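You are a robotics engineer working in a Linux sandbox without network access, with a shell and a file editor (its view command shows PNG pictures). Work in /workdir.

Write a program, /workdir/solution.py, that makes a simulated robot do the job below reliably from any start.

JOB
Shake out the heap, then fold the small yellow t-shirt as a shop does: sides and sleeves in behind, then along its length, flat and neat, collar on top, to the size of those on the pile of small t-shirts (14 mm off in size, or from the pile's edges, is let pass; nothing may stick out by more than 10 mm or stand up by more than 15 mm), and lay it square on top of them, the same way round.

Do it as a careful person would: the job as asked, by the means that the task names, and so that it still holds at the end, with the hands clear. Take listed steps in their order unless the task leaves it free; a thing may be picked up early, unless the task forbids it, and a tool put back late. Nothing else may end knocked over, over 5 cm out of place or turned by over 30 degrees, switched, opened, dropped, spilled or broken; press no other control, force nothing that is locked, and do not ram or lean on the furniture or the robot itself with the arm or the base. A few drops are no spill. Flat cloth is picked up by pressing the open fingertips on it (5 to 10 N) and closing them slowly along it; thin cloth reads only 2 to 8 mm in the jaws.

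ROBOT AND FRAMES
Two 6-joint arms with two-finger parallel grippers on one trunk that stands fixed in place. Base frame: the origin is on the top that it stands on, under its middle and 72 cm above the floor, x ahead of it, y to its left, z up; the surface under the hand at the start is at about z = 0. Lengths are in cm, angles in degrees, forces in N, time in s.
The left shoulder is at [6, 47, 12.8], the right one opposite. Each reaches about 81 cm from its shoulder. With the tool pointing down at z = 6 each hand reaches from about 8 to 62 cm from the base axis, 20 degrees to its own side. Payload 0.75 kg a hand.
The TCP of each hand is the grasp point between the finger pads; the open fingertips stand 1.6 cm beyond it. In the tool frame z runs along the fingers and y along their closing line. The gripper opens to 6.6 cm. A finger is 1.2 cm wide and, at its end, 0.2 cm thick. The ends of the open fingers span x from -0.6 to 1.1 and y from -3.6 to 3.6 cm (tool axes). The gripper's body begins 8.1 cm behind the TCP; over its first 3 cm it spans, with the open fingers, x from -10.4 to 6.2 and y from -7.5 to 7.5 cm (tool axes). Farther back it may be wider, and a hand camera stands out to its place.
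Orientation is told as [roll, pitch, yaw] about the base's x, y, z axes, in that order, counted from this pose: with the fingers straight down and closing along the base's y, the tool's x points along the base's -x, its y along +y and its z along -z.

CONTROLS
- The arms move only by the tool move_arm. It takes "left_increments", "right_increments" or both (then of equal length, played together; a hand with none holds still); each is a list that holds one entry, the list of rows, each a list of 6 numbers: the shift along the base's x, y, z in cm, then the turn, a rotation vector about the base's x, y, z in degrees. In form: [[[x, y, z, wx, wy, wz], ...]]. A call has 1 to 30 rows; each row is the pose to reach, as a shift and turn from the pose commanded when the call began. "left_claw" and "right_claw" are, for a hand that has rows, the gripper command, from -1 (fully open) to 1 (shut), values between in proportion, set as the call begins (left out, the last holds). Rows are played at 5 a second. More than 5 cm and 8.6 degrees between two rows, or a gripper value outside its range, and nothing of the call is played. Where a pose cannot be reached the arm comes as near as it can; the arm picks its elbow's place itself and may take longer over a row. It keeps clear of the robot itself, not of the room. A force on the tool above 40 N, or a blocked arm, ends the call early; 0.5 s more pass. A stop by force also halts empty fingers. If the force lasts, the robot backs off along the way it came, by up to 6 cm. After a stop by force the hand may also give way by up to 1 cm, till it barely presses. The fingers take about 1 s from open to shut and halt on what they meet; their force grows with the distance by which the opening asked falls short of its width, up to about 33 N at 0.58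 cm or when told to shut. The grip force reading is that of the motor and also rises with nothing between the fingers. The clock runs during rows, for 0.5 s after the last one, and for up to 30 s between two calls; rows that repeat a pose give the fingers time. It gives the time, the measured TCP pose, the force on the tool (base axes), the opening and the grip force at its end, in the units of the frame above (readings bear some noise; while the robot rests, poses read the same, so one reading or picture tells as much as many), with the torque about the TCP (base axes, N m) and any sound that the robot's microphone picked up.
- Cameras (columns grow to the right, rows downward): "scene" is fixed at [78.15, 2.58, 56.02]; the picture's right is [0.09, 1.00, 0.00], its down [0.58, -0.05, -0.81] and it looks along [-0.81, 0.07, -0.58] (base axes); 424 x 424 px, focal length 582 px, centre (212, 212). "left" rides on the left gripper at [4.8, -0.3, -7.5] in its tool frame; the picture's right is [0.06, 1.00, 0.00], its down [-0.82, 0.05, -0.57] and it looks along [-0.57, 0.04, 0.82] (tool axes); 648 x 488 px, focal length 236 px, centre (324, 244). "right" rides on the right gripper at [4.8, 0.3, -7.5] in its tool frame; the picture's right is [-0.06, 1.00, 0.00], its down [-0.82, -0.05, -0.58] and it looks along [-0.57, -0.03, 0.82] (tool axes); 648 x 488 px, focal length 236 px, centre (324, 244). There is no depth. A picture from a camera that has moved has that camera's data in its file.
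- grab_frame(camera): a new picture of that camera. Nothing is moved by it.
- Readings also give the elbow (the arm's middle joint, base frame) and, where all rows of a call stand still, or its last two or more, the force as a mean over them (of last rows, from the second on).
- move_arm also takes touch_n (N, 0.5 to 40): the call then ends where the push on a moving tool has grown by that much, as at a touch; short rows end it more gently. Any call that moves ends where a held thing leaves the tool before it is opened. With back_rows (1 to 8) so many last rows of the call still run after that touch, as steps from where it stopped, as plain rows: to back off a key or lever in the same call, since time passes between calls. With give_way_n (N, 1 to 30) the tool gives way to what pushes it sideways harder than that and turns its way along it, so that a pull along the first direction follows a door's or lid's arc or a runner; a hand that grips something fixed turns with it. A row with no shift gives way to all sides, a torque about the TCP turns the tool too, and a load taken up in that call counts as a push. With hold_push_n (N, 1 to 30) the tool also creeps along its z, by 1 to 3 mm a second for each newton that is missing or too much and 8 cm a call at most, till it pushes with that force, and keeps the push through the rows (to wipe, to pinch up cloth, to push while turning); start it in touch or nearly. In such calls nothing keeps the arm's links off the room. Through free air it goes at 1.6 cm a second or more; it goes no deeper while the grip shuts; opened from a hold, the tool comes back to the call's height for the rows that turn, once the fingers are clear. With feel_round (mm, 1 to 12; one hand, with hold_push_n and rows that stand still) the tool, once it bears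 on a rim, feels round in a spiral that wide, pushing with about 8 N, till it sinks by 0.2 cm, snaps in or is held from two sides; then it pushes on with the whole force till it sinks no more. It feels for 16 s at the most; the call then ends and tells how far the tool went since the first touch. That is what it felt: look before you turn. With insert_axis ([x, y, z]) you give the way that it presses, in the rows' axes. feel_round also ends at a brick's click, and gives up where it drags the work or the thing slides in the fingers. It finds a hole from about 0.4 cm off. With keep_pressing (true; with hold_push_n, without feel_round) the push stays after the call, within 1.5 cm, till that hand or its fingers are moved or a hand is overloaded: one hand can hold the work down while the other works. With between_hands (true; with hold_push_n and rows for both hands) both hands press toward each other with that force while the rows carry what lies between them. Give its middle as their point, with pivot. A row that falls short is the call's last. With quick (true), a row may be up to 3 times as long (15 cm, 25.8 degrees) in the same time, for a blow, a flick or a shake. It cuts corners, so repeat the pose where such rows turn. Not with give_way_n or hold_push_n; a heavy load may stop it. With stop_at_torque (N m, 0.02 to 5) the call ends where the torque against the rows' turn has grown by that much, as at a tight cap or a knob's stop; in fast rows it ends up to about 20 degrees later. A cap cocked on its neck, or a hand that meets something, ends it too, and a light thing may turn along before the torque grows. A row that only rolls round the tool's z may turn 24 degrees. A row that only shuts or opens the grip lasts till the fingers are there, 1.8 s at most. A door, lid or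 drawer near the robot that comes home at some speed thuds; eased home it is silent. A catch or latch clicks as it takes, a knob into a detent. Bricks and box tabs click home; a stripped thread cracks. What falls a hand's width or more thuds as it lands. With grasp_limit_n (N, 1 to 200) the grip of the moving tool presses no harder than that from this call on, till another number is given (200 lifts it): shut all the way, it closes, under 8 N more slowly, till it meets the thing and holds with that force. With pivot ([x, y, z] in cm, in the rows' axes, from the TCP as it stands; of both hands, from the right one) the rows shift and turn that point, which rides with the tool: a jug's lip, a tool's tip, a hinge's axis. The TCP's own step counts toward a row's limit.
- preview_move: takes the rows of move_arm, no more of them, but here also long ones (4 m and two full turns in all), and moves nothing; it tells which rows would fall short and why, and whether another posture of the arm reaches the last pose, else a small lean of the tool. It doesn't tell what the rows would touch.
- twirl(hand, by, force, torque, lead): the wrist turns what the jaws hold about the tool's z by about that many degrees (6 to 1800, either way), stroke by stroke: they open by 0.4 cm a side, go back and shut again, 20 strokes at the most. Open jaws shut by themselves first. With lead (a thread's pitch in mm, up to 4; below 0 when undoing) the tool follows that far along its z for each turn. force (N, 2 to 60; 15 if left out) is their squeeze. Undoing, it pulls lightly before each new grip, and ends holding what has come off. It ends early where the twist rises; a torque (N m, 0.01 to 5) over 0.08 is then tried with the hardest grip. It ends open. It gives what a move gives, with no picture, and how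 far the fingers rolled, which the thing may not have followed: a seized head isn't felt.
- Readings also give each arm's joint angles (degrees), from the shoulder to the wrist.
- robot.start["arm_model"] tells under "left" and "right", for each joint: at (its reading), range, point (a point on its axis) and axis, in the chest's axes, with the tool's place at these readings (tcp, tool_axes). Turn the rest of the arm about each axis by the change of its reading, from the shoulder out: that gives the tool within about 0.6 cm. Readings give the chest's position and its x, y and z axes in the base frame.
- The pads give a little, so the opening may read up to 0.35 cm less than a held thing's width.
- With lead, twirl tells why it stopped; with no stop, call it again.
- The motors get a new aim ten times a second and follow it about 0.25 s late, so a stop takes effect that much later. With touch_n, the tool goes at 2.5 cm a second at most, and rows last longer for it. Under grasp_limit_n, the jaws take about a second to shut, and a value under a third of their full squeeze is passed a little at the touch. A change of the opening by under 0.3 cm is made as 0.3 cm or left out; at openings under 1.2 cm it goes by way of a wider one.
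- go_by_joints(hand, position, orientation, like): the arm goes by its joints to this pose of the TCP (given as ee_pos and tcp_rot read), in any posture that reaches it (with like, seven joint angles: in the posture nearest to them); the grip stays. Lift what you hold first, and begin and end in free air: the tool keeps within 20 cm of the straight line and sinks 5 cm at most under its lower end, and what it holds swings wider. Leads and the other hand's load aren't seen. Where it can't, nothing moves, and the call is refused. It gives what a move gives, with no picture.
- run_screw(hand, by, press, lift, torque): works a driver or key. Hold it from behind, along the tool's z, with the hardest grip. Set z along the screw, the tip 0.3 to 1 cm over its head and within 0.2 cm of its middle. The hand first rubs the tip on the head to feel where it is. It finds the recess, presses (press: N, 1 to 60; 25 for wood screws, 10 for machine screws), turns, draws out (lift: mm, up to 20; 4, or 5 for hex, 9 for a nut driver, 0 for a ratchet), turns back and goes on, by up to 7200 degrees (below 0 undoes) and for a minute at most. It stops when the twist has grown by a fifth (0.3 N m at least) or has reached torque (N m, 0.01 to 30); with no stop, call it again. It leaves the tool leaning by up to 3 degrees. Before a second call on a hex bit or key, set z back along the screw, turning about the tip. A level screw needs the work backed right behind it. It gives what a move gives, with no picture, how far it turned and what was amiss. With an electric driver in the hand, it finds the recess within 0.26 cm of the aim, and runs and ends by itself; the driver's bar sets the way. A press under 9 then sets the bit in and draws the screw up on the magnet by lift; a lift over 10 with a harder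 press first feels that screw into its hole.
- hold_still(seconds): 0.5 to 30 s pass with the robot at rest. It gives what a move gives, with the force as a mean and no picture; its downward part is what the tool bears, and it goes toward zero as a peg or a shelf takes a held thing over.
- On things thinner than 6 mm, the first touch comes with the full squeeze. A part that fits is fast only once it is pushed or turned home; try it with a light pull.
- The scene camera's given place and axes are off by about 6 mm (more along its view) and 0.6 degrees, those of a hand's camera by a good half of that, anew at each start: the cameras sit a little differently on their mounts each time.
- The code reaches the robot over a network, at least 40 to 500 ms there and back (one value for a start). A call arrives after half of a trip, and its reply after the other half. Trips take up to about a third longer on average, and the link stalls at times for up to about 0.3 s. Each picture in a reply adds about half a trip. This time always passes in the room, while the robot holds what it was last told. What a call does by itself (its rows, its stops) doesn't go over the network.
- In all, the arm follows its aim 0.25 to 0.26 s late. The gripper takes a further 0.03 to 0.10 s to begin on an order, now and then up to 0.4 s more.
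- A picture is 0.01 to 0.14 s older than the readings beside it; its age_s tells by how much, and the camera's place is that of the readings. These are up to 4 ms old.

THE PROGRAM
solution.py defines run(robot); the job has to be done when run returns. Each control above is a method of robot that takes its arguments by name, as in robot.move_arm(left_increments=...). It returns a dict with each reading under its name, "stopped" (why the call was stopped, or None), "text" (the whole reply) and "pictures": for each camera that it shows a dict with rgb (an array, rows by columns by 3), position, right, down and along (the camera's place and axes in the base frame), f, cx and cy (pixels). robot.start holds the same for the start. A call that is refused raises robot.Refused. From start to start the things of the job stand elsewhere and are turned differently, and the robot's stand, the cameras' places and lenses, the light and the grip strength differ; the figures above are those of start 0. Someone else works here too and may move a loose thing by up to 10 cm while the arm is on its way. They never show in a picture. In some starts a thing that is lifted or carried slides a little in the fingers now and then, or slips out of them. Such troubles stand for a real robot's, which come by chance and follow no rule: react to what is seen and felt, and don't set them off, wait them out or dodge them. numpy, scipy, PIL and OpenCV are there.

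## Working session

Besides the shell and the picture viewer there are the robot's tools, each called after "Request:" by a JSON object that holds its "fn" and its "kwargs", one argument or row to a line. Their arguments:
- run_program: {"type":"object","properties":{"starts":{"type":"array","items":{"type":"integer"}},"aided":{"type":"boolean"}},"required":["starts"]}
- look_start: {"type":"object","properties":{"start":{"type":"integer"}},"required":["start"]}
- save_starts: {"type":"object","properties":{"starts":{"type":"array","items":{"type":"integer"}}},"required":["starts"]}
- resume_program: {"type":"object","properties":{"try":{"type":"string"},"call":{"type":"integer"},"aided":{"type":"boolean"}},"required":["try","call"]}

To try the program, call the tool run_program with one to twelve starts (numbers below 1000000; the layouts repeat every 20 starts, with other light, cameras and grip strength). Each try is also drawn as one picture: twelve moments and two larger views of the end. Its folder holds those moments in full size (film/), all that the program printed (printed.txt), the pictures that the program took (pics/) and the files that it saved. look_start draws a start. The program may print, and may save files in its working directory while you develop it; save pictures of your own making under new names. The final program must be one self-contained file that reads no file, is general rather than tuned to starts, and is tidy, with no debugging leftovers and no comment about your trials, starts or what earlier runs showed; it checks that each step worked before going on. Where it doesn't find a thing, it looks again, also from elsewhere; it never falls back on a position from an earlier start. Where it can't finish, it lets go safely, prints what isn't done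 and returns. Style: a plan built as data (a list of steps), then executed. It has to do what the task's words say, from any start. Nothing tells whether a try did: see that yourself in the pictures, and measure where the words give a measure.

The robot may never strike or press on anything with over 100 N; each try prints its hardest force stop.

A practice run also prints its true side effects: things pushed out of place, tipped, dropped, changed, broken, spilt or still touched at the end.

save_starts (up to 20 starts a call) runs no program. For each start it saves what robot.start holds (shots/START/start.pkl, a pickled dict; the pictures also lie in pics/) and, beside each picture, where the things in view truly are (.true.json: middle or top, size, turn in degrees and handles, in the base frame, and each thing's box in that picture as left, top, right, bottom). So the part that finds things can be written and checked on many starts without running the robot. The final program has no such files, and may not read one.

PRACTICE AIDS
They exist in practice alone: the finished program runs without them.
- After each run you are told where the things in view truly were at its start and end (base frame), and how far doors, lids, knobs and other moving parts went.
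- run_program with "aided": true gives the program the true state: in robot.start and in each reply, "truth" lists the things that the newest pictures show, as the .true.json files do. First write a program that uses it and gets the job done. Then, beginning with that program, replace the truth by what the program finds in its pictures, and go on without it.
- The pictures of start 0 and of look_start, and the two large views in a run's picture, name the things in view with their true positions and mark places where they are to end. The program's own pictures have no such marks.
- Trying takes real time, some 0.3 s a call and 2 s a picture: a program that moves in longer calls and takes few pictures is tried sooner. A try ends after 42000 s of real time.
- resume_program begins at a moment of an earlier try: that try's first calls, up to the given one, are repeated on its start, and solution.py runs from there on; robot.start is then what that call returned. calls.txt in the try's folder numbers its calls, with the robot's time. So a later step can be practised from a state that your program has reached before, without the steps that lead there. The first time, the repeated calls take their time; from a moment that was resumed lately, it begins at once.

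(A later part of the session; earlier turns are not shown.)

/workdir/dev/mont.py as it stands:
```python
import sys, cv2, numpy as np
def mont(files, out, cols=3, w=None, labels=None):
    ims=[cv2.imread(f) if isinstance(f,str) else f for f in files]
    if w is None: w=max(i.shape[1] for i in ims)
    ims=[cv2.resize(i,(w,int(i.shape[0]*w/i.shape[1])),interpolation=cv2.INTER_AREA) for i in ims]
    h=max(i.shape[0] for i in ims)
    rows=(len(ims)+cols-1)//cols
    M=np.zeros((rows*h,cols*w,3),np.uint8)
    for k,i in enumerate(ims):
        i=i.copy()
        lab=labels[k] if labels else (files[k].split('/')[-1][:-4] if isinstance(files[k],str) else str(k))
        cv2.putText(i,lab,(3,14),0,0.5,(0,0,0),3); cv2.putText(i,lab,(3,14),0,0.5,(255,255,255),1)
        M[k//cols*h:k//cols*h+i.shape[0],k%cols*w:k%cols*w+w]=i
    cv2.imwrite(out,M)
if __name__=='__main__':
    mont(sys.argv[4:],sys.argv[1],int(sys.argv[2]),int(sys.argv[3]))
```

View /workdir/runs/003_start0/film.png

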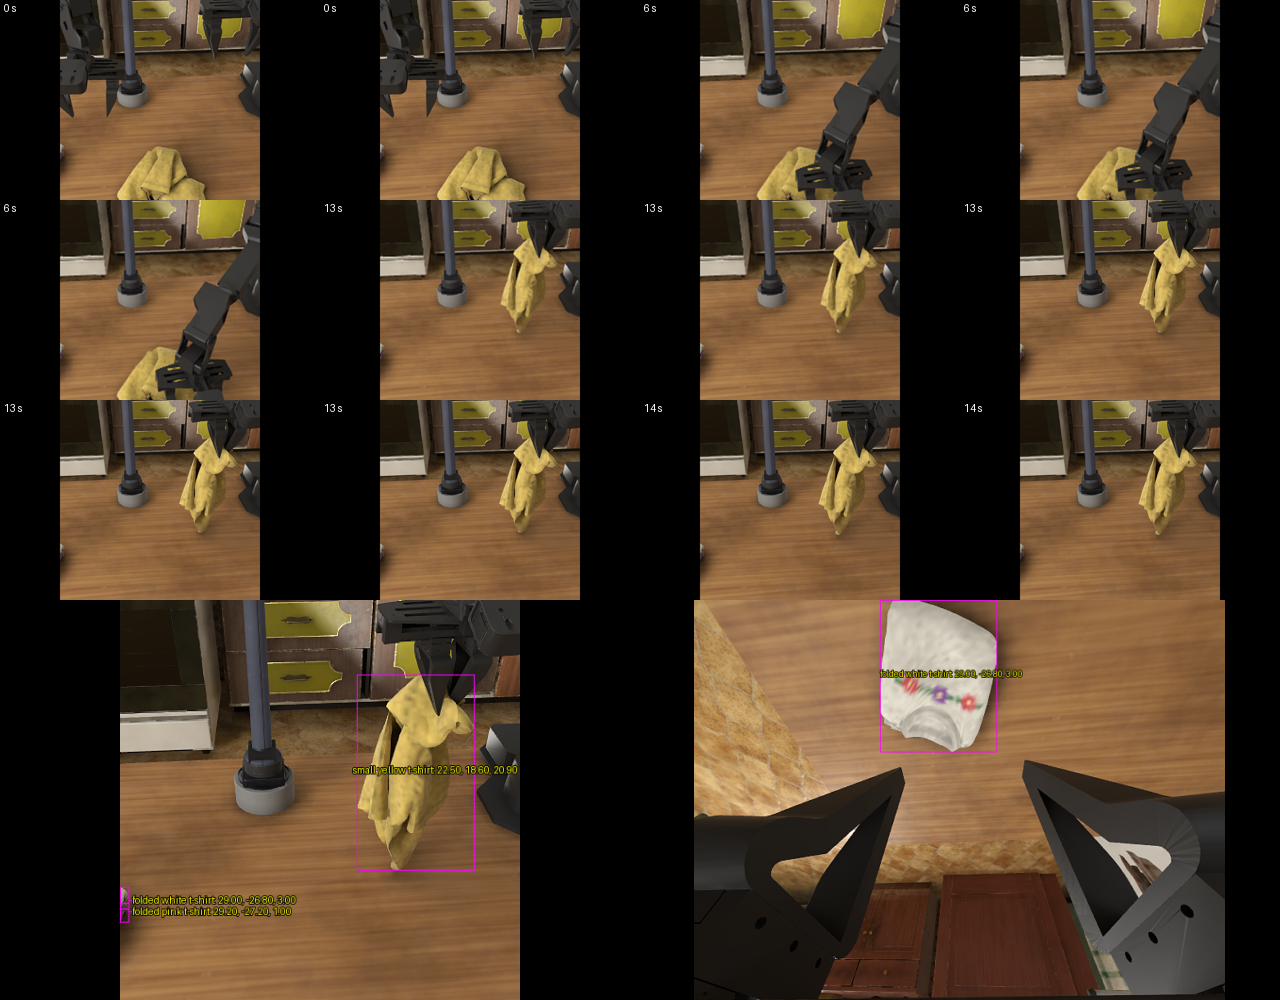

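Request:
{"fn": "run_program", "kwargs": {
  "starts": [0,2,5,7,17,19],
  "aided": true
}}

```text
start 0: the program ran to its end; ended at 17 s after 29 calls; force stops 0; side effects: none; picture: runs/004_start0/film.png
truly, at the start (base frame, cm): small yellow t-shirt middle [35.6, 7.1, 2.1], its own corners (two of the hem, then the upper outer ends) [[42.1, -0.5, 0.2], [41.7, 4.7, 2.2], [45.3, 14.6, 0.3], [25.8, 5.3, 0.1]], the middle of its top edge [40.3, 14.9, 0.8], 26% lying open; folded white t-shirt middle [29.0, -26.8, 3.0], turned -112.0 degrees; folded pink t-shirt middle [29.2, -27.2, 1.0], turned -113.0 degrees
truly, at the end (base frame, cm): small yellow t-shirt middle [35.6, 7.1, 2.1], its own corners (two of the hem, then the upper outer ends) [[42.1, -0.5, 0.2], [41.7, 4.7, 2.2], [45.3, 14.6, 0.3], [25.8, 5.3, 0.1]], the middle of its top edge [40.3, 14.9, 0.8], 26% lying open; folded white t-shirt middle [29.0, -26.8, 3.0], turned -112.0 degrees; folded pink t-shirt middle [29.2, -27.2, 1.0], turned -113.0 degrees; glass cloth middle [74.2, 21.5, 16.1], its own corners [[80.5, 31.3, 5.9], [66.7, 13.7, 5.7], [67.9, 12.6, 6.0], [82.0, 29.5, 6.0]], 13% lying open; lowest towel arm middle [76.5, 24.4, 26.0], turned to 42.0 degrees (shut 0.0, open 122.0)
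truly, parts that move: top towel arm turns from 0 (shut) to 122 (open) degrees: 12 at the start, 12 to 12 on the way, 12 at the end; lowest towel arm turns from 0 (shut) to 122 (open) degrees: 42 at the start, 42 to 42 on the way, 42 at the end
8] gap 6.59 0.0
    right [28.07, -34.8, 22.72] cmd [ 28. -35.  22.] [0.4, 0.5, 0.3] F [7.3, 4.5, 4.4] gap 6.59 0.1
    shirt [[42.1, -0.5, 0.2], [41.7, 4.7, 2.2], [45.3, 14.6, 0.3], [25.8, 5.3, 0.1]] [40.3, 14.9, 0.8] 0.26 6.2
#6 look left t=None real=25 
#7 look right t=None real=28 
#8 look scene t=None real=30 
#9 fast t=6.0 real=37 
    left [33.59, 12.12, 25.1] cmd [34. 12. 25.] [-0.7, 0.6, -49.9] F [-8.7, 10.8, -8.0] gap 6.59 0.0
    right [28.08, -14.77, 38.33] cmd [ 28. -15.  38.] [1.1, -15.0, 54.6] F [-5.9, -8.6, -10.3] gap 6.59 0.0
    shirt [[42.1, -0.5, 0.2], [41.7, 4.7, 2.2], [45.3, 14.6, 0.3], [25.8, 5.3, 0.1]] [40.3, 14.9, 0.8] 0.26 6.2
#10 look left t=None real=39 
#11 look right t=None real=42 
#12 look scene t=None real=44 
#13 fast t=8.1 real=51 
    left [31.9, 10.31, 16.07] cmd [32. 10. 16.] [0.2, 0.0, 0.0] F [3.2, -5.7, 4.3] gap 6.59 0.0
    right [30.27, -13.77, 24.39] cmd [ 30. -14.  24.] [1.0, -0.5, 60.0] F [-0.2, 0.0, 5.2] gap 6.59 0.0
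    shirt [[42.1, -0.5, 0.2], [41.7, 4.7, 2.2], [45.3, 14.6, 0.3], [25.8, 5.3, 0.1]] [40.3, 14.9, 0.8] 0.26 6.2
#14 look left t=None real=53 
#15 look right t=None real=55 
#16 look scene t=None real=58 
#17 fast t=10.8 real=68 
    left [37.66, 14.24, 16.08] cmd [38. 14. 16.] [-1.2, 0.2, -89.8] F [-10.4, 8.9, -4.4] gap 6.59 0.0
    right [31.84, -30.21, 14.2] cmd [ 32. -30.  14.] [0.4, 0.5, 0.6] F [8.0, 5.3, 1.1] gap 6.59 0.1
    shirt [[42.1, -0.5, 0.2], [41.7, 4.7, 2.2], [45.3, 14.6, 0.3], [25.8, 5.3, 0.1]] [40.3, 14.9, 0.8] 0.26 6.2
#18 look left t=None real=70 
#19 look right t=None real=73 
#20 look scene t=None real=75 
#21 fast t=13.4 real=84 
    left [22.04, 11.94, 21.52] cmd [22. 12. 22.] [0.3, 0.0, -0.3] F [4.6, -12.0, 2.4] gap 6.59 0.1
    right [33.58, -29.99, 30.37] cmd [ 34. -30.  30.] [1.5, -0.3, 90.2] F [-7.2, -4.4, -6.8] gap 6.59 0.1
    shirt [[42.1, -0.5, 0.2], [41.7, 4.7, 2.2], [45.3, 14.6, 0.3], [25.8, 5.3, 0.1]] [40.3, 14.9, 0.8] 0.26 6.2
#22 look left t=None real=86 
#23 look right t=None real=89 
#24 look scene t=None real=91 
#25 fast t=15.9 real=100 
    left [35.6, 8.34, 27.74] cmd [36.  8. 28.] [-1.6, -24.1, -49.5] F [-7.2, 9.6, -5.8] gap 6.59 0.0
    right [25.08, -39.94, 30.58] cmd [ 25. -40.  30.] [0.7, -0.1, 0.3] F [5.6, 2.3, 4.8] gap 6.59 0.1
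    shirt [[42.1, -0.5, 0.2], [41.7, 4.7, 2.2], [45.3, 14.6, 0.3], [25.8, 5.3, 0.1]] [40.3, 14.9, 0.8] 0.26 6.2
#26 look left t=None real=103 
#27 look right t=None real=105 
#28 look scene t=None real=107 
wall end 10:44:44

start 2: the program ran to its end; ended at 25 s after 29 calls; force stops 0; side effects: none; picture: runs/004_start2/film.png
truly, at the start (base frame, cm): small yellow t-shirt middle [35.2, 7.4, 2.1], its own corners (two of the hem, then the upper outer ends) [[25.3, 8.2, 0.2], [29.2, 4.8, 2.2], [33.6, -4.8, 0.3], [41.0, 15.5, 0.1]], the middle of its top edge [37.5, -1.5, 0.8], 26% lying open; top towel arm middle [71.7, 31.3, 35.0], turned to 12.0 degrees (shut 0.0, open 122.0); folded white t-shirt middle [33.8, -41.1, 3.0], turned -75.0 degrees; glass cloth middle [74.2, 21.5, 16.1], its own corners [[80.5, 31.3, 5.9], [66.7, 13.7, 5.7], [67.9, 12.6, 6.0], [82.0, 29.5, 6.0]], 13% lying open; folded pink t-shirt middle [34.1, -41.3, 1.0], turned -77.0 degrees; lowest towel arm middle [76.5, 24.4, 26.0], turned to 42.0 degrees (shut 0.0, open 122.0)
truly, at the end (base frame, cm): small yellow t-shirt middle [35.2, 7.4, 2.1], its own corners (two of the hem, then the upper outer ends) [[25.3, 8.2, 0.2], [29.2, 4.8, 2.2], [33.6, -4.8, 0.3], [41.0, 15.5, 0.1]], the middle of its top edge [37.5, -1.5, 0.8], 26% lying open; folded white t-shirt middle [33.8, -41.1, 3.0], turned -75.0 degrees; folded pink t-shirt middle [34.1, -41.3, 1.0], turned -77.0 degrees; glass cloth middle [74.2, 21.5, 16.1], its own corners [[80.5, 31.3, 5.9], [66.7, 13.7, 5.7], [67.9, 12.6, 6.0], [82.0, 29.5, 6.0]], 13% lying open; top towel arm middle [71.7, 31.3, 35.0], turned to 12.0 degrees (shut 0.0, open 122.0); lowest towel arm middle [76.5, 24.4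, 26.0], turned to 42.0 degrees (shut 0.0, open 122.0)
truly, parts that move: top towel arm turns from 0 (shut) to 122 (open) degrees: 12 at the start, 12 to 12 on the way, 12 at the end; lowest towel arm turns from 0 (shut) to 122 (open) degrees: 42 at the start, 42 to 42 on the way, 42 at the end
5.3, 7.1] gap 6.6 0.1
    right [28.27, -34.7, 22.92] cmd [ 28. -35.  22.] [0.6, 0.3, 0.3] F [7.7, 4.5, 5.3] gap 6.6 0.0
    shirt [[25.3, 8.2, 0.2], [29.2, 4.8, 2.2], [33.6, -4.8, 0.3], [41.0, 15.5, 0.1]] [37.5, -1.5, 0.8] 0.26 6.2
#6 look left t=None real=34 
#7 look right t=None real=38 
#8 look scene t=None real=41 
#9 fast t=8.6 real=49 
    left [34.0, 12.49, 24.42] cmd [34. 12. 25.] [-0.3, 0.1, -50.1] F [-7.8, 9.6, -5.0] gap 6.6 0.1
    right [28.06, -14.86, 38.69] cmd [ 28. -15.  38.] [1.0, -14.9, 54.6] F [-6.5, -9.3, -13.0] gap 6.6 0.0
    shirt [[25.3, 8.2, 0.2], [29.2, 4.8, 2.2], [33.6, -4.8, 0.3], [41.0, 15.5, 0.1]] [37.5, -1.5, 0.8] 0.26 6.2
#10 look left t=None real=53 
#11 look right t=None real=57 
#12 look scene t=None real=61 
#13 fast t=12.0 real=69 
    left [31.92, 10.22, 15.98] cmd [32. 10. 16.] [0.2, -0.6, -0.2] F [1.4, -1.6, 3.5] gap 6.6 0.0
    right [29.73, -14.01, 25.06] cmd [ 30. -14.  24.] [1.0, -0.6, 59.9] F [1.1, 1.6, 6.0] gap 6.6 0.1
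    shirt [[25.3, 8.2, 0.2], [29.2, 4.8, 2.2], [33.6, -4.8, 0.3], [41.0, 15.5, 0.1]] [37.5, -1.5, 0.8] 0.26 6.2
#14 look left t=None real=73 
#15 look right t=None real=77 
#16 look scene t=None real=81 
#17 fast t=15.8 real=91 
    left [37.91, 14.25, 16.0] cmd [38. 14. 16.] [-1.1, 0.0, -89.9] F [-4.3, 4.4, 0.0] gap 6.6 0.0
    right [31.48, -30.07, 14.38] cmd [ 32. -30.  14.] [0.2, 0.4, 0.5] F [8.6, 6.5, 1.6] gap 6.6 0.0
    shirt [[25.3, 8.2, 0.2], [29.2, 4.8, 2.2], [33.6, -4.8, 0.3], [41.0, 15.5, 0.1]] [37.5, -1.5, 0.8] 0.26 6.2
#18 look left t=None real=94 
#19 look right t=None real=98 
#20 look scene t=None real=102 
#21 fast t=19.5 real=112 
    left [21.8, 11.78, 21.51] cmd [22. 12. 22.] [0.9, -0.1, -0.4] F [3.0, -6.9, -0.2] gap 6.6 0.1
    right [33.75, -29.93, 30.2] cmd [ 34. -30.  30.] [1.9, -0.2, 90.0] F [-7.6, -5.1, -8.5] gap 6.6 0.0
    shirt [[25.3, 8.2, 0.2], [29.2, 4.8, 2.2], [33.6, -4.8, 0.3], [41.0, 15.5, 0.1]] [37.5, -1.5, 0.8] 0.26 6.2
#22 look left t=None real=115 
#23 look right t=None real=119 
#24 look scene t=None real=122 
#25 fast t=23.3 real=131 
    left [35.86, 7.97, 27.59] cmd [36.  8. 28.] [-1.2, -24.4, -49.5] F [-6.0, 9.2, -4.7] gap 6.6 0.1
    right [25.19, -39.72, 30.62] cmd [ 25. -40.  30.] [1.1, -0.4, 0.6] F [6.3, 3.0, 4.9] gap 6.6 0.1
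    shirt [[25.3, 8.2, 0.2], [29.2, 4.8, 2.2], [33.6, -4.8, 0.3], [41.0, 15.5, 0.1]] [37.5, -1.5, 0.8] 0.26 6.2
#26 look left t=None real=133 
#27 look right t=None real=136 
#28 look scene t=None real=140 
wall end 10:45:24

start 5: the program ran to its end; ended at 20 s after 29 calls; force stops 0; side effects: none; picture: runs/004_start5/film.png
truly, at the start (base frame, cm): small yellow t-shirt middle [35.2, 7.4, 2.1], its own corners (two of the hem, then the upper outer ends) [[25.3, 8.2, 0.2], [29.2, 4.8, 2.2], [33.6, -4.8, 0.3], [41.0, 15.5, 0.1]], the middle of its top edge [37.4, -1.5, 0.8], 26% lying open; folded white t-shirt middle [28.9, -29.0, 3.0], turned -58.0 degrees; folded pink t-shirt middle [29.3, -29.1, 1.0], turned -59.0 degrees
truly, at the end (base frame, cm): small yellow t-shirt middle [35.2, 7.4, 2.1], its own corners (two of the hem, then the upper outer ends) [[25.3, 8.2, 0.2], [29.2, 4.8, 2.2], [33.6, -4.8, 0.3], [41.0, 15.5, 0.1]], the middle of its top edge [37.4, -1.5, 0.8], 26% lying open; folded white t-shirt middle [28.9, -29.0, 3.0], turned -58.0 degrees; folded pink t-shirt middle [29.3, -29.1, 1.0], turned -59.0 degrees; glass cloth middle [74.2, 21.5, 16.1], its own corners [[80.5, 31.3, 5.9], [66.7, 13.7, 5.7], [67.9, 12.6, 6.0], [82.0, 29.5, 6.0]], 13% lying open; lowest towel arm middle [76.5, 24.4, 26.0], turned to 42.0 degrees (shut 0.0, open 122.0)
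truly, parts that move: top towel arm turns from 0 (shut) to 122 (open) degrees: 12 at the start, 12 to 12 on the way, 12 at the end; lowest towel arm turns from 0 (shut) to 122 (open) degrees: 42 at the start, 42 to 42 on the way, 42 at the end
0.8] gap 6.61 0.0
    right [27.78, -34.81, 22.64] cmd [ 28. -35.  22.] [0.6, 0.4, 0.4] F [8.0, 4.3, 5.2] gap 6.61 0.0
    shirt [[25.3, 8.2, 0.2], [29.2, 4.8, 2.2], [33.6, -4.8, 0.3], [41.0, 15.5, 0.1]] [37.4, -1.5, 0.8] 0.26 6.2
#6 look left t=None real=27 
#7 look right t=None real=30 
#8 look scene t=None real=33 
#9 fast t=6.9 real=40 
    left [33.73, 12.61, 25.07] cmd [34. 12. 25.] [-0.7, 0.4, -49.9] F [-7.5, 9.8, -3.9] gap 6.61 0.2
    right [27.85, -15.01, 38.03] cmd [ 28. -15.  38.] [1.3, -14.6, 54.7] F [-6.4, -9.1, -12.0] gap 6.61 0.1
    shirt [[25.3, 8.2, 0.2], [29.2, 4.8, 2.2], [33.6, -4.8, 0.3], [41.0, 15.5, 0.1]] [37.4, -1.5, 0.8] 0.26 6.2
#10 look left t=None real=42 
#11 look right t=None real=46 
#12 look scene t=None real=48 
#13 fast t=9.4 real=56 
    left [31.89, 10.29, 16.39] cmd [32. 10. 16.] [-0.5, 0.0, 0.0] F [0.2, -1.3, 4.8] gap 6.61 0.0
    right [29.71, -14.2, 24.91] cmd [ 30. -14.  24.] [1.4, -0.2, 59.9] F [1.0, 1.1, 4.4] gap 6.61 0.1
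    shirt [[25.3, 8.2, 0.2], [29.2, 4.8, 2.2], [33.6, -4.8, 0.3], [41.0, 15.5, 0.1]] [37.4, -1.5, 0.8] 0.26 6.2
#14 look left t=None real=58 
#15 look right t=None real=61 
#16 look scene t=None real=64 
#17 fast t=12.4 real=73 
    left [37.76, 14.3, 15.91] cmd [38. 14. 16.] [-1.5, 0.2, -89.6] F [-9.4, 8.3, -3.6] gap 6.61 0.1
    right [31.93, -30.25, 14.19] cmd [ 32. -30.  14.] [0.4, 0.6, 0.3] F [8.4, 6.0, 2.9] gap 6.61 0.0
    shirt [[25.3, 8.2, 0.2], [29.2, 4.8, 2.2], [33.6, -4.8, 0.3], [41.0, 15.5, 0.1]] [37.4, -1.5, 0.8] 0.26 6.2
#18 look left t=None real=76 
#19 look right t=None real=79 
#20 look scene t=None real=82 
#21 fast t=15.5 real=91 
    left [22.03, 11.84, 21.5] cmd [22. 12. 22.] [0.2, 0.0, -0.1] F [5.5, -11.2, 2.1] gap 6.61 0.0
    right [33.51, -30.4, 30.34] cmd [ 34. -30.  30.] [1.8, -0.1, 90.1] F [-8.3, -3.0, -7.7] gap 6.61 0.1
    shirt [[25.3, 8.2, 0.2], [29.2, 4.8, 2.2], [33.6, -4.8, 0.3], [41.0, 15.5, 0.1]] [37.4, -1.5, 0.8] 0.26 6.2
#22 look left t=None real=94 
#23 look right t=None real=97 
#24 look scene t=None real=99 
#25 fast t=18.5 real=108 
    left [35.52, 8.14, 27.6] cmd [36.  8. 28.] [-1.6, -24.2, -49.6] F [-6.8, 8.3, -4.6] gap 6.61 0.1
    right [25.34, -39.89, 30.63] cmd [ 25. -40.  30.] [1.1, -0.3, 0.5] F [5.6, 2.7, 5.7] gap 6.61 0.1
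    shirt [[25.3, 8.2, 0.2], [29.2, 4.8, 2.2], [33.6, -4.8, 0.3], [41.0, 15.5, 0.1]] [37.4, -1.5, 0.8] 0.26 6.2
#26 look left t=None real=112 
#27 look right t=None real=115 
#28 look scene t=None real=117 
wall end 10:44:54

start 7: the program ran to its end; ended at 16 s after 29 calls; force stops 0; side effects: none; picture: runs/004_start7/film.png
truly, at the start (base frame, cm): small yellow t-shirt middle [35.6, 7.0, 2.1], its own corners (two of the hem, then the upper outer ends) [[40.2, -1.8, 0.2], [41.0, 3.4, 2.2], [46.7, 12.2, 0.3], [25.6, 7.5, 0.1]], the middle of its top edge [41.8, 13.7, 0.8], 27% lying open; folded white t-shirt middle [25.7, -41.2, 3.0], turned -72.0 degrees; folded pink t-shirt middle [26.1, -41.4, 1.0], turned -74.0 degrees; glass cloth middle [74.2, 21.5, 16.1], its own corners [[80.5, 31.3, 5.9], [66.7, 13.7, 5.7], [67.9, 12.6, 6.0], [82.0, 29.5, 6.0]], 13% lying open; top towel arm middle [71.7, 31.3, 35.0], turned to 12.0 degrees (shut 0.0, open 122.0); lowest towel arm middle [76.5, 24.4, 26.0], turned to 42.0 degrees (shut 0.0, open 122.0)
truly, at the end (base frame, cm): small yellow t-shirt middle [35.6, 7.0, 2.1], its own corners (two of the hem, then the upper outer ends) [[40.2, -1.8, 0.2], [41.0, 3.4, 2.2], [46.7, 12.2, 0.3], [25.6, 7.5, 0.1]], the middle of its top edge [41.8, 13.7, 0.8], 27% lying open; folded white t-shirt middle [25.7, -41.2, 3.0], turned -72.0 degrees; folded pink t-shirt middle [26.1, -41.4, 1.0], turned -74.0 degrees; glass cloth middle [74.2, 21.5, 16.1], its own corners [[80.5, 31.3, 5.9], [66.7, 13.7, 5.7], [67.9, 12.6, 6.0], [82.0, 29.5, 6.0]], 13% lying open; top towel arm middle [71.7, 31.3, 35.0], turned to 12.0 degrees (shut 0.0, open 122.0); lowest towel arm middle [76.5, 24.4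, 26.0], turned to 42.0 degrees (shut 0.0, open 122.0)
truly, parts that move: top towel arm turns from 0 (shut) to 122 (open) degrees: 12 at the start, 12 to 12 on the way, 12 at the end; lowest towel arm turns from 0 (shut) to 122 (open) degrees: 42 at the start, 42 to 42 on the way, 42 at the end
.2, 10.5] gap 6.6 0.2
    right [28.03, -34.84, 22.39] cmd [ 28. -35.  22.] [-0.5, 0.2, 0.3] F [7.2, 4.0, 3.9] gap 6.6 0.1
    shirt [[40.2, -1.8, 0.2], [41.0, 3.4, 2.2], [46.7, 12.2, 0.3], [25.6, 7.5, 0.1]] [41.8, 13.7, 0.8] 0.27 6.2
#6 look left t=None real=25 
#7 look right t=None real=27 
#8 look scene t=None real=29 
#9 fast t=5.7 real=36 
    left [33.68, 11.99, 24.74] cmd [34. 12. 25.] [-0.6, 0.3, -49.8] F [-7.7, 9.8, -4.8] gap 6.6 0.0
    right [28.43, -14.93, 37.65] cmd [ 28. -15.  38.] [0.1, -15.0, 54.5] F [-6.1, -8.2, -9.4] gap 6.6 0.0
    shirt [[40.2, -1.8, 0.2], [41.0, 3.4, 2.2], [46.7, 12.2, 0.3], [25.6, 7.5, 0.1]] [41.8, 13.7, 0.8] 0.27 6.2
#10 look left t=None real=38 
#11 look right t=None real=41 
#12 look scene t=None real=43 
#13 fast t=7.7 real=49 
    left [31.87, 9.89, 16.18] cmd [32. 10. 16.] [-0.3, -0.2, -0.1] F [1.6, -2.5, 4.5] gap 6.6 0.1
    right [30.06, -13.83, 24.24] cmd [ 30. -14.  24.] [0.3, -0.4, 60.1] F [0.1, 1.0, 4.5] gap 6.6 0.0
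    shirt [[40.2, -1.8, 0.2], [41.0, 3.4, 2.2], [46.7, 12.2, 0.3], [25.6, 7.5, 0.1]] [41.8, 13.7, 0.8] 0.27 6.2
#14 look left t=None real=51 
#15 look right t=None real=53 
#16 look scene t=None real=56 
#17 fast t=10.0 real=65 
    left [37.81, 14.23, 15.95] cmd [38. 14. 16.] [-1.1, -0.1, -89.6] F [-8.6, 9.8, -3.3] gap 6.6 0.1
    right [31.88, -29.83, 13.85] cmd [ 32. -30.  14.] [-0.7, 0.3, 0.4] F [8.7, 6.1, 1.3] gap 6.6 0.3
    shirt [[40.2, -1.8, 0.2], [41.0, 3.4, 2.2], [46.7, 12.2, 0.3], [25.6, 7.5, 0.1]] [41.8, 13.7, 0.8] 0.27 6.2
#18 look left t=None real=67 
#19 look right t=None real=70 
#20 look scene t=None real=72 
#21 fast t=12.4 real=81 
    left [21.88, 11.83, 21.58] cmd [22. 12. 22.] [0.2, -0.2, -0.3] F [5.7, -10.7, 3.1] gap 6.6 0.0
    right [33.98, -29.95, 30.14] cmd [ 34. -30.  30.] [0.6, -0.3, 89.9] F [-7.4, -4.1, -8.0] gap 6.6 0.0
    shirt [[40.2, -1.8, 0.2], [41.0, 3.4, 2.2], [46.7, 12.2, 0.3], [25.6, 7.5, 0.1]] [41.8, 13.7, 0.8] 0.27 6.2
#22 look left t=None real=84 
#23 look right t=None real=86 
#24 look scene t=None real=88 
#25 fast t=14.8 real=97 
    left [35.76, 8.32, 27.93] cmd [36.  8. 28.] [-1.7, -24.3, -49.5] F [-7.5, 7.9, -5.0] gap 6.6 0.1
    right [25.29, -39.9, 30.41] cmd [ 25. -40.  30.] [0.0, -0.4, 0.6] F [6.1, 3.5, 5.3] gap 6.6 0.2
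    shirt [[40.2, -1.8, 0.2], [41.0, 3.4, 2.2], [46.7, 12.2, 0.3], [25.6, 7.5, 0.1]] [41.8, 13.7, 0.8] 0.27 6.2
#26 look left t=None real=100 
#27 look right t=None real=102 
#28 look scene t=None real=104 
wall end 10:44:44

start 17: the program ran to its end; ended at 16 s after 29 calls; force stops 0; side effects: none; picture: runs/004_start17/film.png
truly, at the start (base frame, cm): small yellow t-shirt middle [35.3, 7.5, 2.1], its own corners (two of the hem, then the upper outer ends) [[27.9, 14.2, 0.2], [29.0, 9.1, 2.2], [26.7, -1.2, 0.3], [44.8, 10.5, 0.1]], the middle of its top edge [31.8, -0.9, 0.8], 27% lying open; folded white t-shirt middle [35.3, -25.9, 3.0], turned -122.0 degrees; folded pink t-shirt middle [35.4, -26.3, 1.0], turned -123.0 degrees; top towel arm middle [71.7, 31.3, 35.0], turned to 12.0 degrees (shut 0.0, open 122.0); glass cloth middle [74.2, 21.5, 16.1], its own corners [[80.5, 31.3, 5.9], [66.7, 13.7, 5.7], [67.9, 12.6, 6.0], [82.0, 29.5, 6.0]], 13% lying open
truly, at the end (base frame, cm): small yellow t-shirt middle [35.3, 7.5, 2.1], its own corners (two of the hem, then the upper outer ends) [[27.9, 14.2, 0.2], [29.0, 9.1, 2.2], [26.7, -1.2, 0.3], [44.8, 10.5, 0.1]], the middle of its top edge [31.8, -0.9, 0.8], 27% lying open; folded white t-shirt middle [35.3, -25.9, 3.0], turned -122.0 degrees; folded pink t-shirt middle [35.4, -26.3, 1.0], turned -123.0 degrees; glass cloth middle [74.2, 21.5, 16.1], its own corners [[80.5, 31.3, 5.9], [66.7, 13.7, 5.7], [67.9, 12.6, 6.0], [82.0, 29.5, 6.0]], 13% lying open; top towel arm middle [71.7, 31.3, 35.0], turned to 12.0 degrees (shut 0.0, open 122.0); lowest towel arm middle [76.5, 24.4, 26.0], turned to 42.0 degrees (shut 0.0, open 122.0)
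truly, parts that move: top towel arm turns from 0 (shut) to 122 (open) degrees: 12 at the start, 12 to 12 on the way, 12 at the end; lowest towel arm turns from 0 (shut) to 122 (open) degrees: 42 at the start, 42 to 42 on the way, 42 at the end
6.61 0.1
    right [28.27, -35.05, 22.17] cmd [ 28. -35.  22.] [0.4, 0.4, 0.4] F [6.3, 4.9, 2.8] gap 6.61 0.1
    shirt [[27.9, 14.2, 0.2], [29.0, 9.1, 2.2], [26.7, -1.2, 0.3], [44.8, 10.5, 0.1]] [31.8, -0.9, 0.8] 0.27 6.2
#6 look left t=None real=25 
#7 look right t=None real=27 
#8 look scene t=None real=29 
#9 fast t=5.8 real=37 
    left [33.62, 11.76, 25.22] cmd [34. 12. 25.] [-0.4, 0.5, -49.8] F [-7.2, 10.2, -5.9] gap 6.61 0.0
    right [27.97, -14.69, 38.47] cmd [ 28. -15.  38.] [1.0, -14.7, 54.6] F [-5.8, -7.7, -10.6] gap 6.61 0.1
    shirt [[27.9, 14.2, 0.2], [29.0, 9.1, 2.2], [26.7, -1.2, 0.3], [44.8, 10.5, 0.1]] [31.8, -0.9, 0.8] 0.27 6.2
#10 look left t=None real=39 
#11 look right t=None real=42 
#12 look scene t=None real=44 
#13 fast t=7.9 real=50 
    left [31.98, 9.87, 15.93] cmd [32. 10. 16.] [0.5, 0.1, -0.1] F [4.9, -8.5, 3.0] gap 6.61 0.2
    right [29.57, -13.74, 24.72] cmd [ 30. -14.  24.] [1.0, -0.2, 60.0] F [0.3, 1.5, 4.4] gap 6.61 0.1
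    shirt [[27.9, 14.2, 0.2], [29.0, 9.1, 2.2], [26.7, -1.2, 0.3], [44.8, 10.5, 0.1]] [31.8, -0.9, 0.8] 0.27 6.2
#14 look left t=None real=52 
#15 look right t=None real=55 
#16 look scene t=None real=57 
#17 fast t=10.4 real=67 
    left [37.81, 14.12, 16.08] cmd [38. 14. 16.] [-1.3, 0.0, -89.8] F [-9.0, 9.8, -4.1] gap 6.61 0.1
    right [32.03, -30.07, 14.25] cmd [ 32. -30.  14.] [0.2, 0.6, 0.5] F [7.6, 5.1, 0.4] gap 6.61 0.1
    shirt [[27.9, 14.2, 0.2], [29.0, 9.1, 2.2], [26.7, -1.2, 0.3], [44.8, 10.5, 0.1]] [31.8, -0.9, 0.8] 0.27 6.2
#18 look left t=None real=69 
#19 look right t=None real=72 
#20 look scene t=None real=74 
#21 fast t=12.9 real=82 
    left [22.03, 11.61, 21.81] cmd [22. 12. 22.] [0.5, -0.2, -0.3] F [4.7, -10.8, 2.4] gap 6.61 0.1
    right [33.9, -30.08, 30.25] cmd [ 34. -30.  30.] [1.7, -0.3, 89.7] F [-7.2, -3.7, -6.1] gap 6.61 0.0
    shirt [[27.9, 14.2, 0.2], [29.0, 9.1, 2.2], [26.7, -1.2, 0.3], [44.8, 10.5, 0.1]] [31.8, -0.9, 0.8] 0.27 6.2
#22 look left t=None real=84 
#23 look right t=None real=87 
#24 look scene t=None real=89 
#25 fast t=15.4 real=97 
    left [35.99, 8.16, 27.65] cmd [36.  8. 28.] [-1.5, -24.4, -49.5] F [-5.9, 9.4, -5.2] gap 6.61 0.1
    right [25.16, -39.75, 30.58] cmd [ 25. -40.  30.] [0.9, 0.0, 0.2] F [5.9, 3.1, 4.4] gap 6.61 0.0
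    shirt [[27.9, 14.2, 0.2], [29.0, 9.1, 2.2], [26.7, -1.2, 0.3], [44.8, 10.5, 0.1]] [31.8, -0.9, 0.8] 0.27 6.2
#26 look left t=None real=100 
#27 look right t=None real=102 
#28 look scene t=None real=104 
wall end 10:44:44

start 19: the program ran to its end; ended at 13 s after 29 calls; force stops 0; side effects: none; picture: runs/004_start19/film.png
truly, at the start (base frame, cm): small yellow t-shirt middle [35.6, 7.6, 2.1], its own corners (two of the hem, then the upper outer ends) [[36.9, 17.4, 0.2], [33.3, 13.7, 2.2], [23.5, 9.8, 0.3], [43.4, 1.4, 0.1]], the middle of its top edge [26.6, 5.8, 0.8], 26% lying open; top towel arm middle [71.7, 31.3, 35.0], turned to 12.0 degrees (shut 0.0, open 122.0); folded white t-shirt middle [29.1, -35.2, 3.0], turned -74.0 degrees; glass cloth middle [74.2, 21.5, 16.1], its own corners [[80.5, 31.3, 5.9], [66.7, 13.7, 5.7], [67.9, 12.6, 6.0], [82.0, 29.5, 6.0]], 13% lying open; folded pink t-shirt middle [29.5, -35.4, 1.0], turned -75.0 degrees; lowest towel arm middle [76.5, 24.4, 26.0], turned to 42.0 degrees (shut 0.0, open 122.0)
truly, at the end (base frame, cm): small yellow t-shirt middle [35.6, 7.6, 2.1], its own corners (two of the hem, then the upper outer ends) [[36.9, 17.4, 0.2], [33.3, 13.7, 2.2], [23.5, 9.8, 0.3], [43.4, 1.4, 0.1]], the middle of its top edge [26.6, 5.8, 0.8], 26% lying open; folded white t-shirt middle [29.1, -35.2, 3.0], turned -74.0 degrees; folded pink t-shirt middle [29.5, -35.4, 1.0], turned -75.0 degrees; glass cloth middle [74.2, 21.5, 16.1], its own corners [[80.5, 31.3, 5.9], [66.7, 13.7, 5.7], [67.9, 12.6, 6.0], [82.0, 29.5, 6.0]], 13% lying open; top towel arm middle [71.7, 31.3, 35.0], turned to 12.0 degrees (shut 0.0, open 122.0); lowest towel arm middle [76.5, 24.4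, 26.0], turned to 42.0 degrees (shut 0.0, open 122.0)
truly, parts that move: top towel arm turns from 0 (shut) to 122 (open) degrees: 12 at the start, 12 to 12 on the way, 12 at the end; lowest towel arm turns from 0 (shut) to 122 (open) degrees: 42 at the start, 42 to 42 on the way, 42 at the end
, -6.6, 11.3] gap 6.59 0.1
    right [28.07, -34.89, 22.51] cmd [ 28. -35.  22.] [0.7, 0.3, 0.4] F [7.0, 4.0, 4.7] gap 6.59 0.1
    shirt [[36.9, 17.4, 0.2], [33.3, 13.7, 2.2], [23.5, 9.8, 0.3], [43.4, 1.4, 0.1]] [26.6, 5.8, 0.8] 0.26 6.2
#6 look left t=None real=23 
#7 look right t=None real=25 
#8 look scene t=None real=26 
#9 fast t=4.8 real=33 
    left [34.22, 12.07, 24.72] cmd [34. 12. 25.] [-0.5, 0.3, -50.0] F [-8.6, 11.0, -6.0] gap 6.59 0.1
    right [28.03, -15.22, 38.66] cmd [ 28. -15.  38.] [1.3, -14.7, 54.4] F [-5.9, -9.1, -12.6] gap 6.59 0.0
    shirt [[36.9, 17.4, 0.2], [33.3, 13.7, 2.2], [23.5, 9.8, 0.3], [43.4, 1.4, 0.1]] [26.6, 5.8, 0.8] 0.26 6.2
#10 look left t=None real=34 
#11 look right t=None real=37 
#12 look scene t=None real=38 
#13 fast t=6.5 real=45 
    left [31.97, 9.9, 15.67] cmd [32. 10. 16.] [0.5, -0.3, -0.2] F [5.2, -8.1, 4.9] gap 6.59 0.0
    right [29.92, -14.01, 25.04] cmd [ 30. -14.  24.] [1.1, -0.2, 60.0] F [1.3, 1.3, 4.5] gap 6.59 0.1
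    shirt [[36.9, 17.4, 0.2], [33.3, 13.7, 2.2], [23.5, 9.8, 0.3], [43.4, 1.4, 0.1]] [26.6, 5.8, 0.8] 0.26 6.2
#14 look left t=None real=46 
#15 look right t=None real=48 
#16 look scene t=None real=50 
#17 fast t=8.5 real=58 
    left [37.93, 14.23, 15.85] cmd [38. 14. 16.] [-0.9, 0.0, -89.8] F [-9.5, 9.1, -3.8] gap 6.59 0.1
    right [31.8, -29.94, 14.41] cmd [ 32. -30.  14.] [0.6, 0.5, 0.2] F [5.8, 3.4, 0.7] gap 6.59 0.1
    shirt [[36.9, 17.4, 0.2], [33.3, 13.7, 2.2], [23.5, 9.8, 0.3], [43.4, 1.4, 0.1]] [26.6, 5.8, 0.8] 0.26 6.2
#18 look left t=None real=60 
#19 look right t=None real=62 
#20 look scene t=None real=63 
#21 fast t=10.5 real=71 
    left [22.03, 11.82, 21.63] cmd [22. 12. 22.] [0.9, -0.2, -0.3] F [3.1, -8.1, 0.7] gap 6.59 0.1
    right [33.82, -30.19, 30.39] cmd [ 34. -30.  30.] [1.8, -0.2, 90.0] F [-7.3, -3.9, -8.1] gap 6.59 0.0
    shirt [[36.9, 17.4, 0.2], [33.3, 13.7, 2.2], [23.5, 9.8, 0.3], [43.4, 1.4, 0.1]] [26.6, 5.8, 0.8] 0.26 6.2
#22 look left t=None real=73 
#23 look right t=None real=75 
#24 look scene t=None real=76 
#25 fast t=12.7 real=84 
    left [36.02, 8.16, 27.73] cmd [36.  8. 28.] [-1.4, -24.6, -49.5] F [-3.7, 5.4, -2.1] gap 6.59 0.1
    right [25.1, -39.95, 30.8] cmd [ 25. -40.  30.] [1.1, -0.3, 0.4] F [7.0, 2.1, 4.9] gap 6.59 0.0
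    shirt [[36.9, 17.4, 0.2], [33.3, 13.7, 2.2], [23.5, 9.8, 0.3], [43.4, 1.4, 0.1]] [26.6, 5.8, 0.8] 0.26 6.2
#26 look left t=None real=87 
#27 look right t=None real=89 
#28 look scene t=None real=90 
wall end 10:44:21
```

```bash
cd /workdir; head -8 runs/004_start0/printed.txt | cut -c1-600; ls runs/004_start0 runs/004_start0/pics | tr '\n' ' '; python3 dev/mont.py view/a.png 3 648 $(ls runs/004_start0/pics/*_left.png | tail -7) $(ls runs/004_start0/pics/*_right.png | tail -7 | head -5)
```

```text
wall start 10:42:57
left hand would fall short: row 2 (row 2: joint 5 at its end (1 is at the shoulder); short by 81.7 cm and 0.0 degrees; no clear posture reaches the last pose from here)
#1 fast t=1.6 real=8 
    left [28.13, 20.2, 36.0] cmd [28. 20. 36.] [-0.4, 0.2, -49.5] F [-6.9, 8.8, -10.6] gap 6.59 0.0
    right [28.15, -21.68, 38.23] cmd [ 28. -22.  38.] [0.8, 0.8, 45.1] F [-0.6, 0.3, -5.8] gap 6.59 0.0
    shirt [[42.1, -0.5, 0.2], [41.7, 4.7, 2.2], [45.3, 14.6, 0.3], [25.8, 5.3, 0.1]] [40.3, 14.9, 0.8] 0.26 6.2
#2 look left t=None real=11 
#3 look right t=None real=13 
runs/004_start0: calls.txt film film.png log.pkl pics printed.txt solution.py  runs/004_start0/pics: 000_left.json 000_left.png 000_right.json 000_right.png 000_scene.json 000_scene.png 003_left.json 003_left.png 004_right.json 004_right.png 005_scene.json 005_scene.png 007_left.json 007_left.png 008_right.json 008_right.png 009_scene.json 009_scene.png 011_left.json 011_left.png 012_right.json 012_right.png 013_scene.json 013_scene.png 015_left.json 015_left.png 016_right.json 016_right.png 017_scene.json 017_scene.png 019_left.json 019_left.png 020_right.json 020_right.png 021_scene.json 021_scene.png 023_left.json 023_left.png 024_right.json 024_right.png 025_scene.json 025_scene.png 027_left.json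 027_left.png 028_right.json 028_right.png 029_scene.json 029_scene.png 
```

View /workdir/view/a.png

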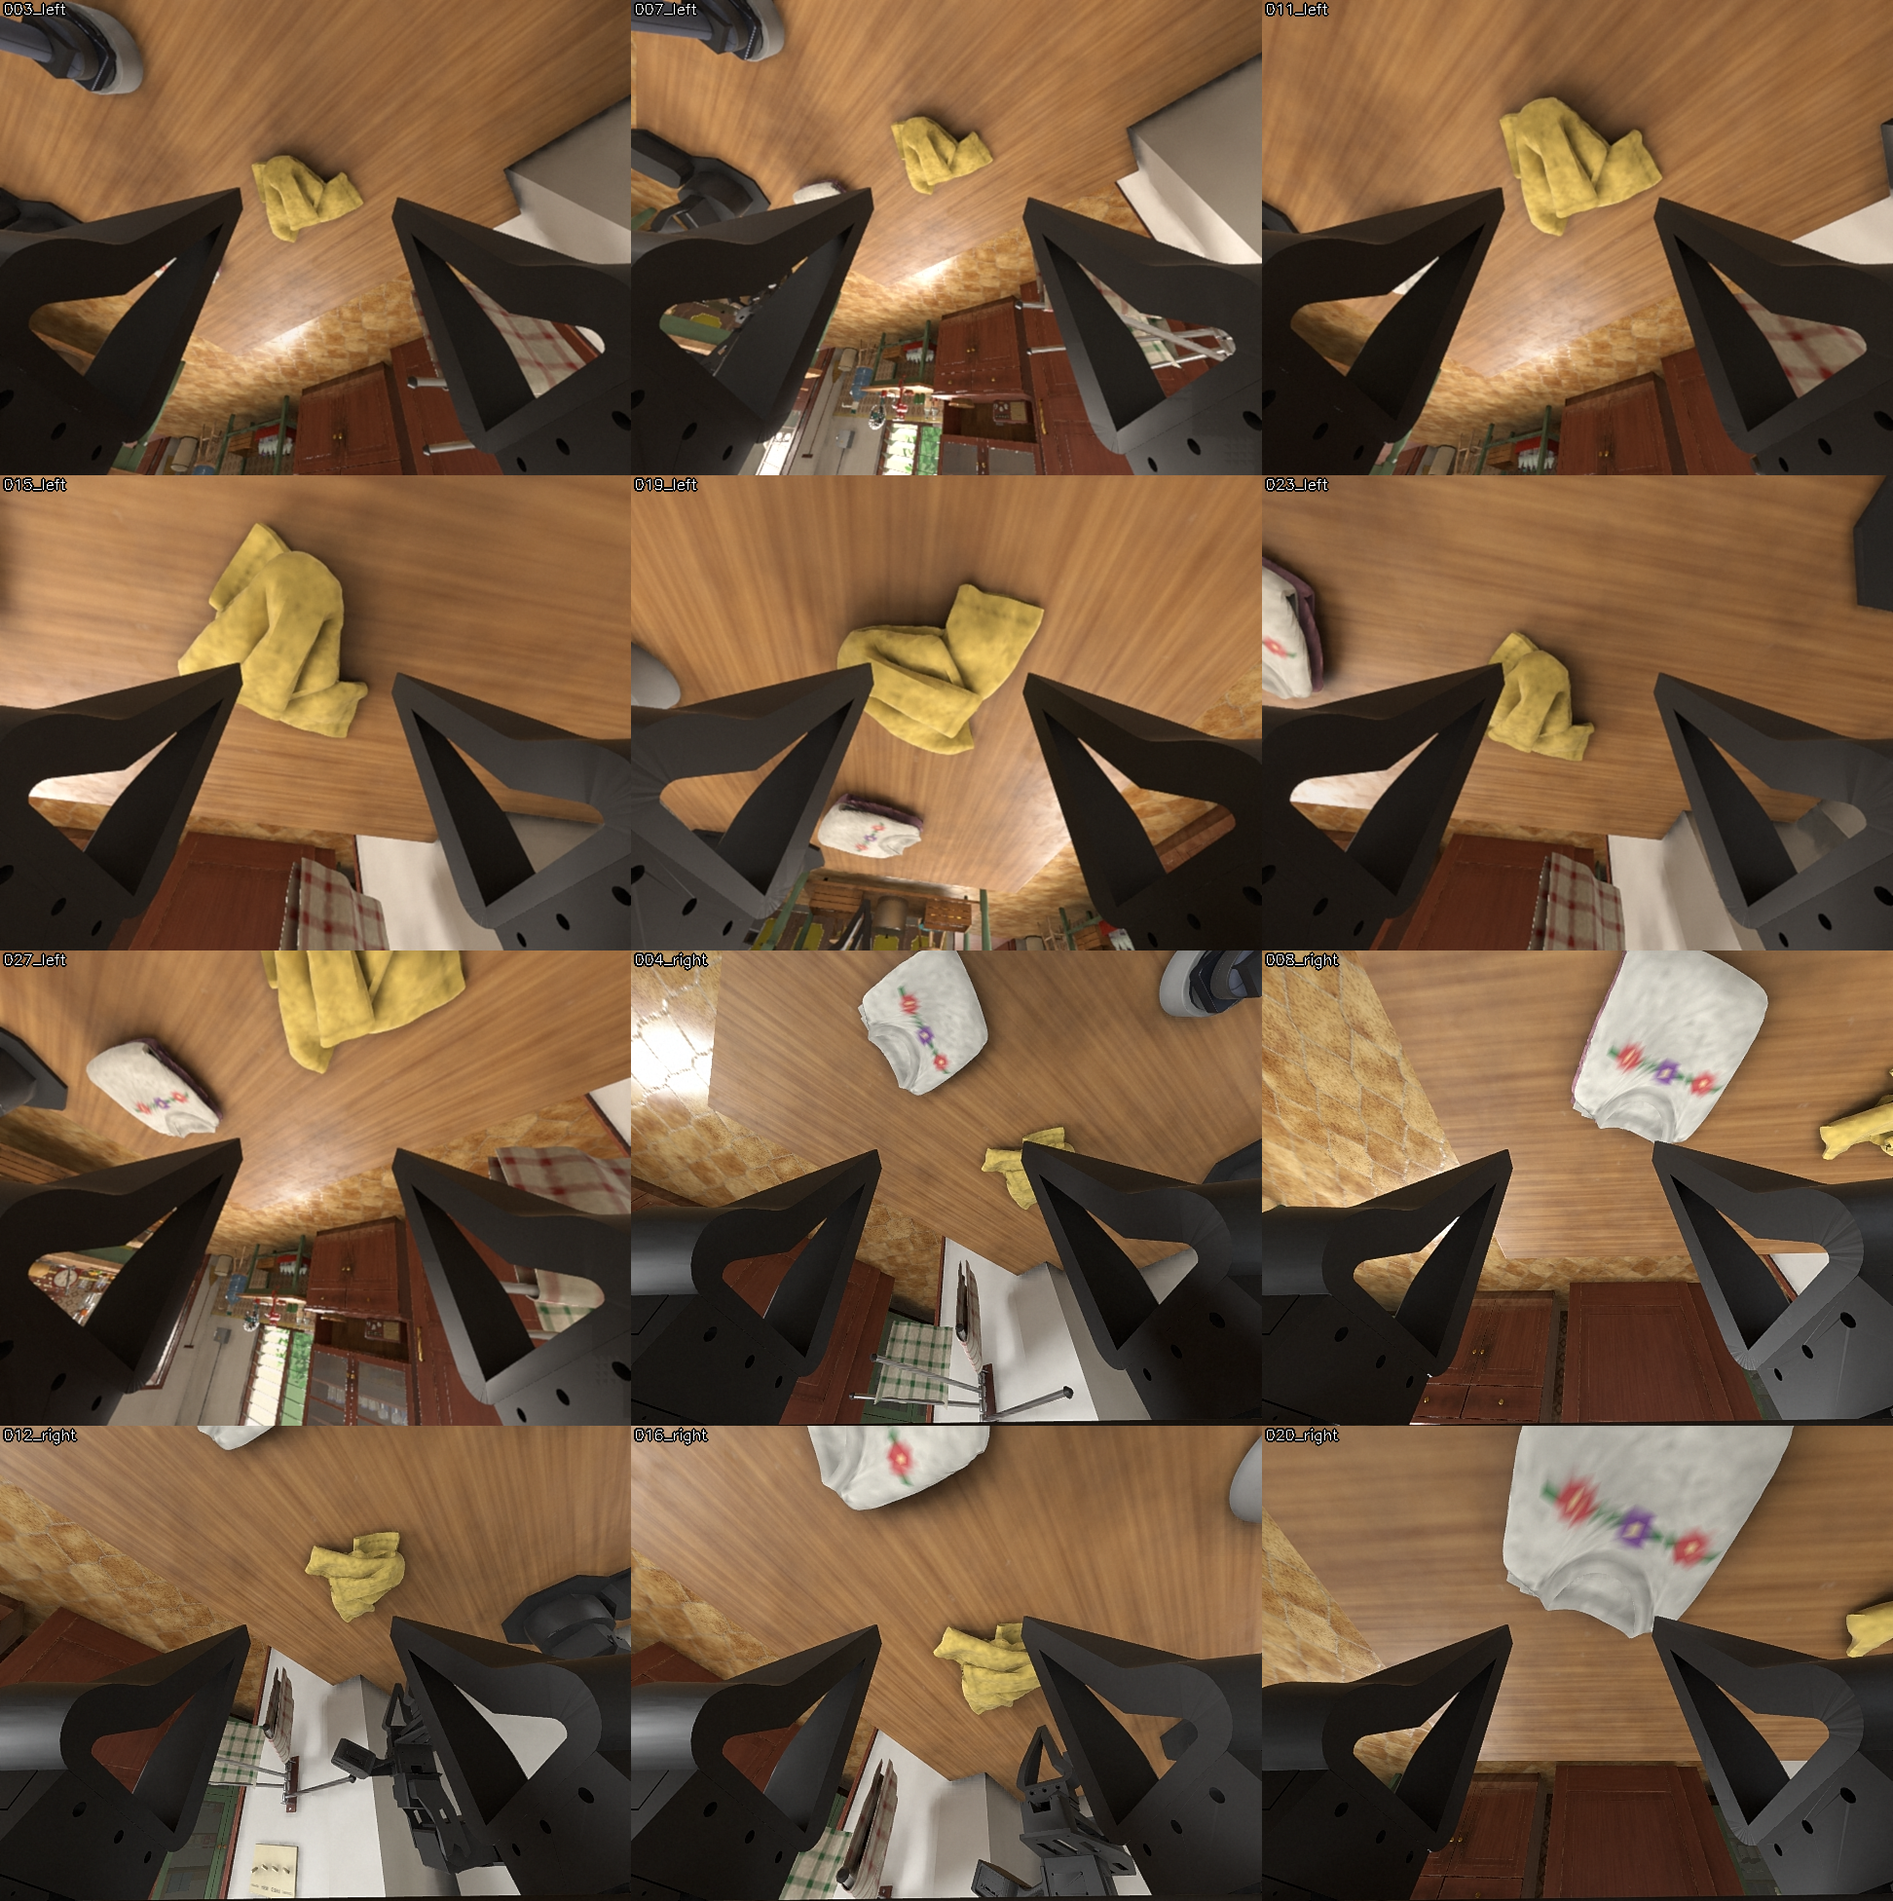

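```bash
cd /workdir; cat > dev/vis.py <<'E'
import numpy as np, cv2, pickle
def axes(p): return np.array([p['right'],p['down'],p['along']])
def proj(p,X):
    c=(np.asarray(X,float)-p['position'])@axes(p).T
    return np.stack([p['cx']+p['f']*c[...,0]/c[...,2],p['cy']+p['f']*c[...,1]/c[...,2]],-1),c[...,2]
def ortho(p,x=(5,65),y=(-45,35),s=6,z=0):
    X,Y=np.meshgrid(np.arange(x[1],x[0],-1/s),np.arange(y[1],y[0],-1/s),indexing='ij')
    uv,d=proj(p,np.stack([X,Y,X*0+z],-1)); uv[d<1]=-99
    return cv2.remap(np.ascontiguousarray(p['rgb'][...,::-1]),(uv-.5).astype(np.float32),None,cv2.INTER_CUBIC)
def opix(P,x=(5,65),y=(-45,35),s=6): return (int(round((y[1]-P[1])*s)),int(round((x[1]-P[0])*s)))
def load(run): return pickle.load(open(f'/workdir/runs/{run}/log.pkl','rb'))
def pics(log): return [(c,p,e) for e in log for c,p in e['reply'].get('pictures',{}).items()]
E
python3 - <<'E'
import sys; sys.path.insert(0,'/workdir/dev')
from vis import *; from mont import mont
ims=[];labs=[]
for run in ['004_start0','004_start2']:
    log=load(run); tr=log[0]['reply']['truth']; sh=[t for t in tr if 'yellow' in t['name']][0]; w=[t for t in tr if 'white' in t['name']][0]
    P=pics(log)
    for k in [0,3,6,12,1,4,7,2]:
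        c,p,e=P[k]; im=ortho(p)
        for q in sh['own_corners']: cv2.circle(im,opix(q),2,(255,0,0),-1)
        a=np.radians(w['yaw']); u=np.array([np.cos(a),np.sin(a),0]); v=np.array([-u[1],u[0],0])
        C=[np.array(w['centre'])+i*8.15*u+j*8.9*v for i,j in [(1,1),(1,-1),(-1,-1),(-1,1)]]
        C=[p['position']+(q-p['position'])*p['position'][2]/(p['position'][2]-3) for q in C]
        cv2.polylines(im,[np.array([opix(q) for q in C])],True,(255,0,0))
        ims.append(im); labs.append(f'{run} {k} {c}')
mont(ims,'view/a.jpg',4,400,labs)
E
```

```text
(no output)
```

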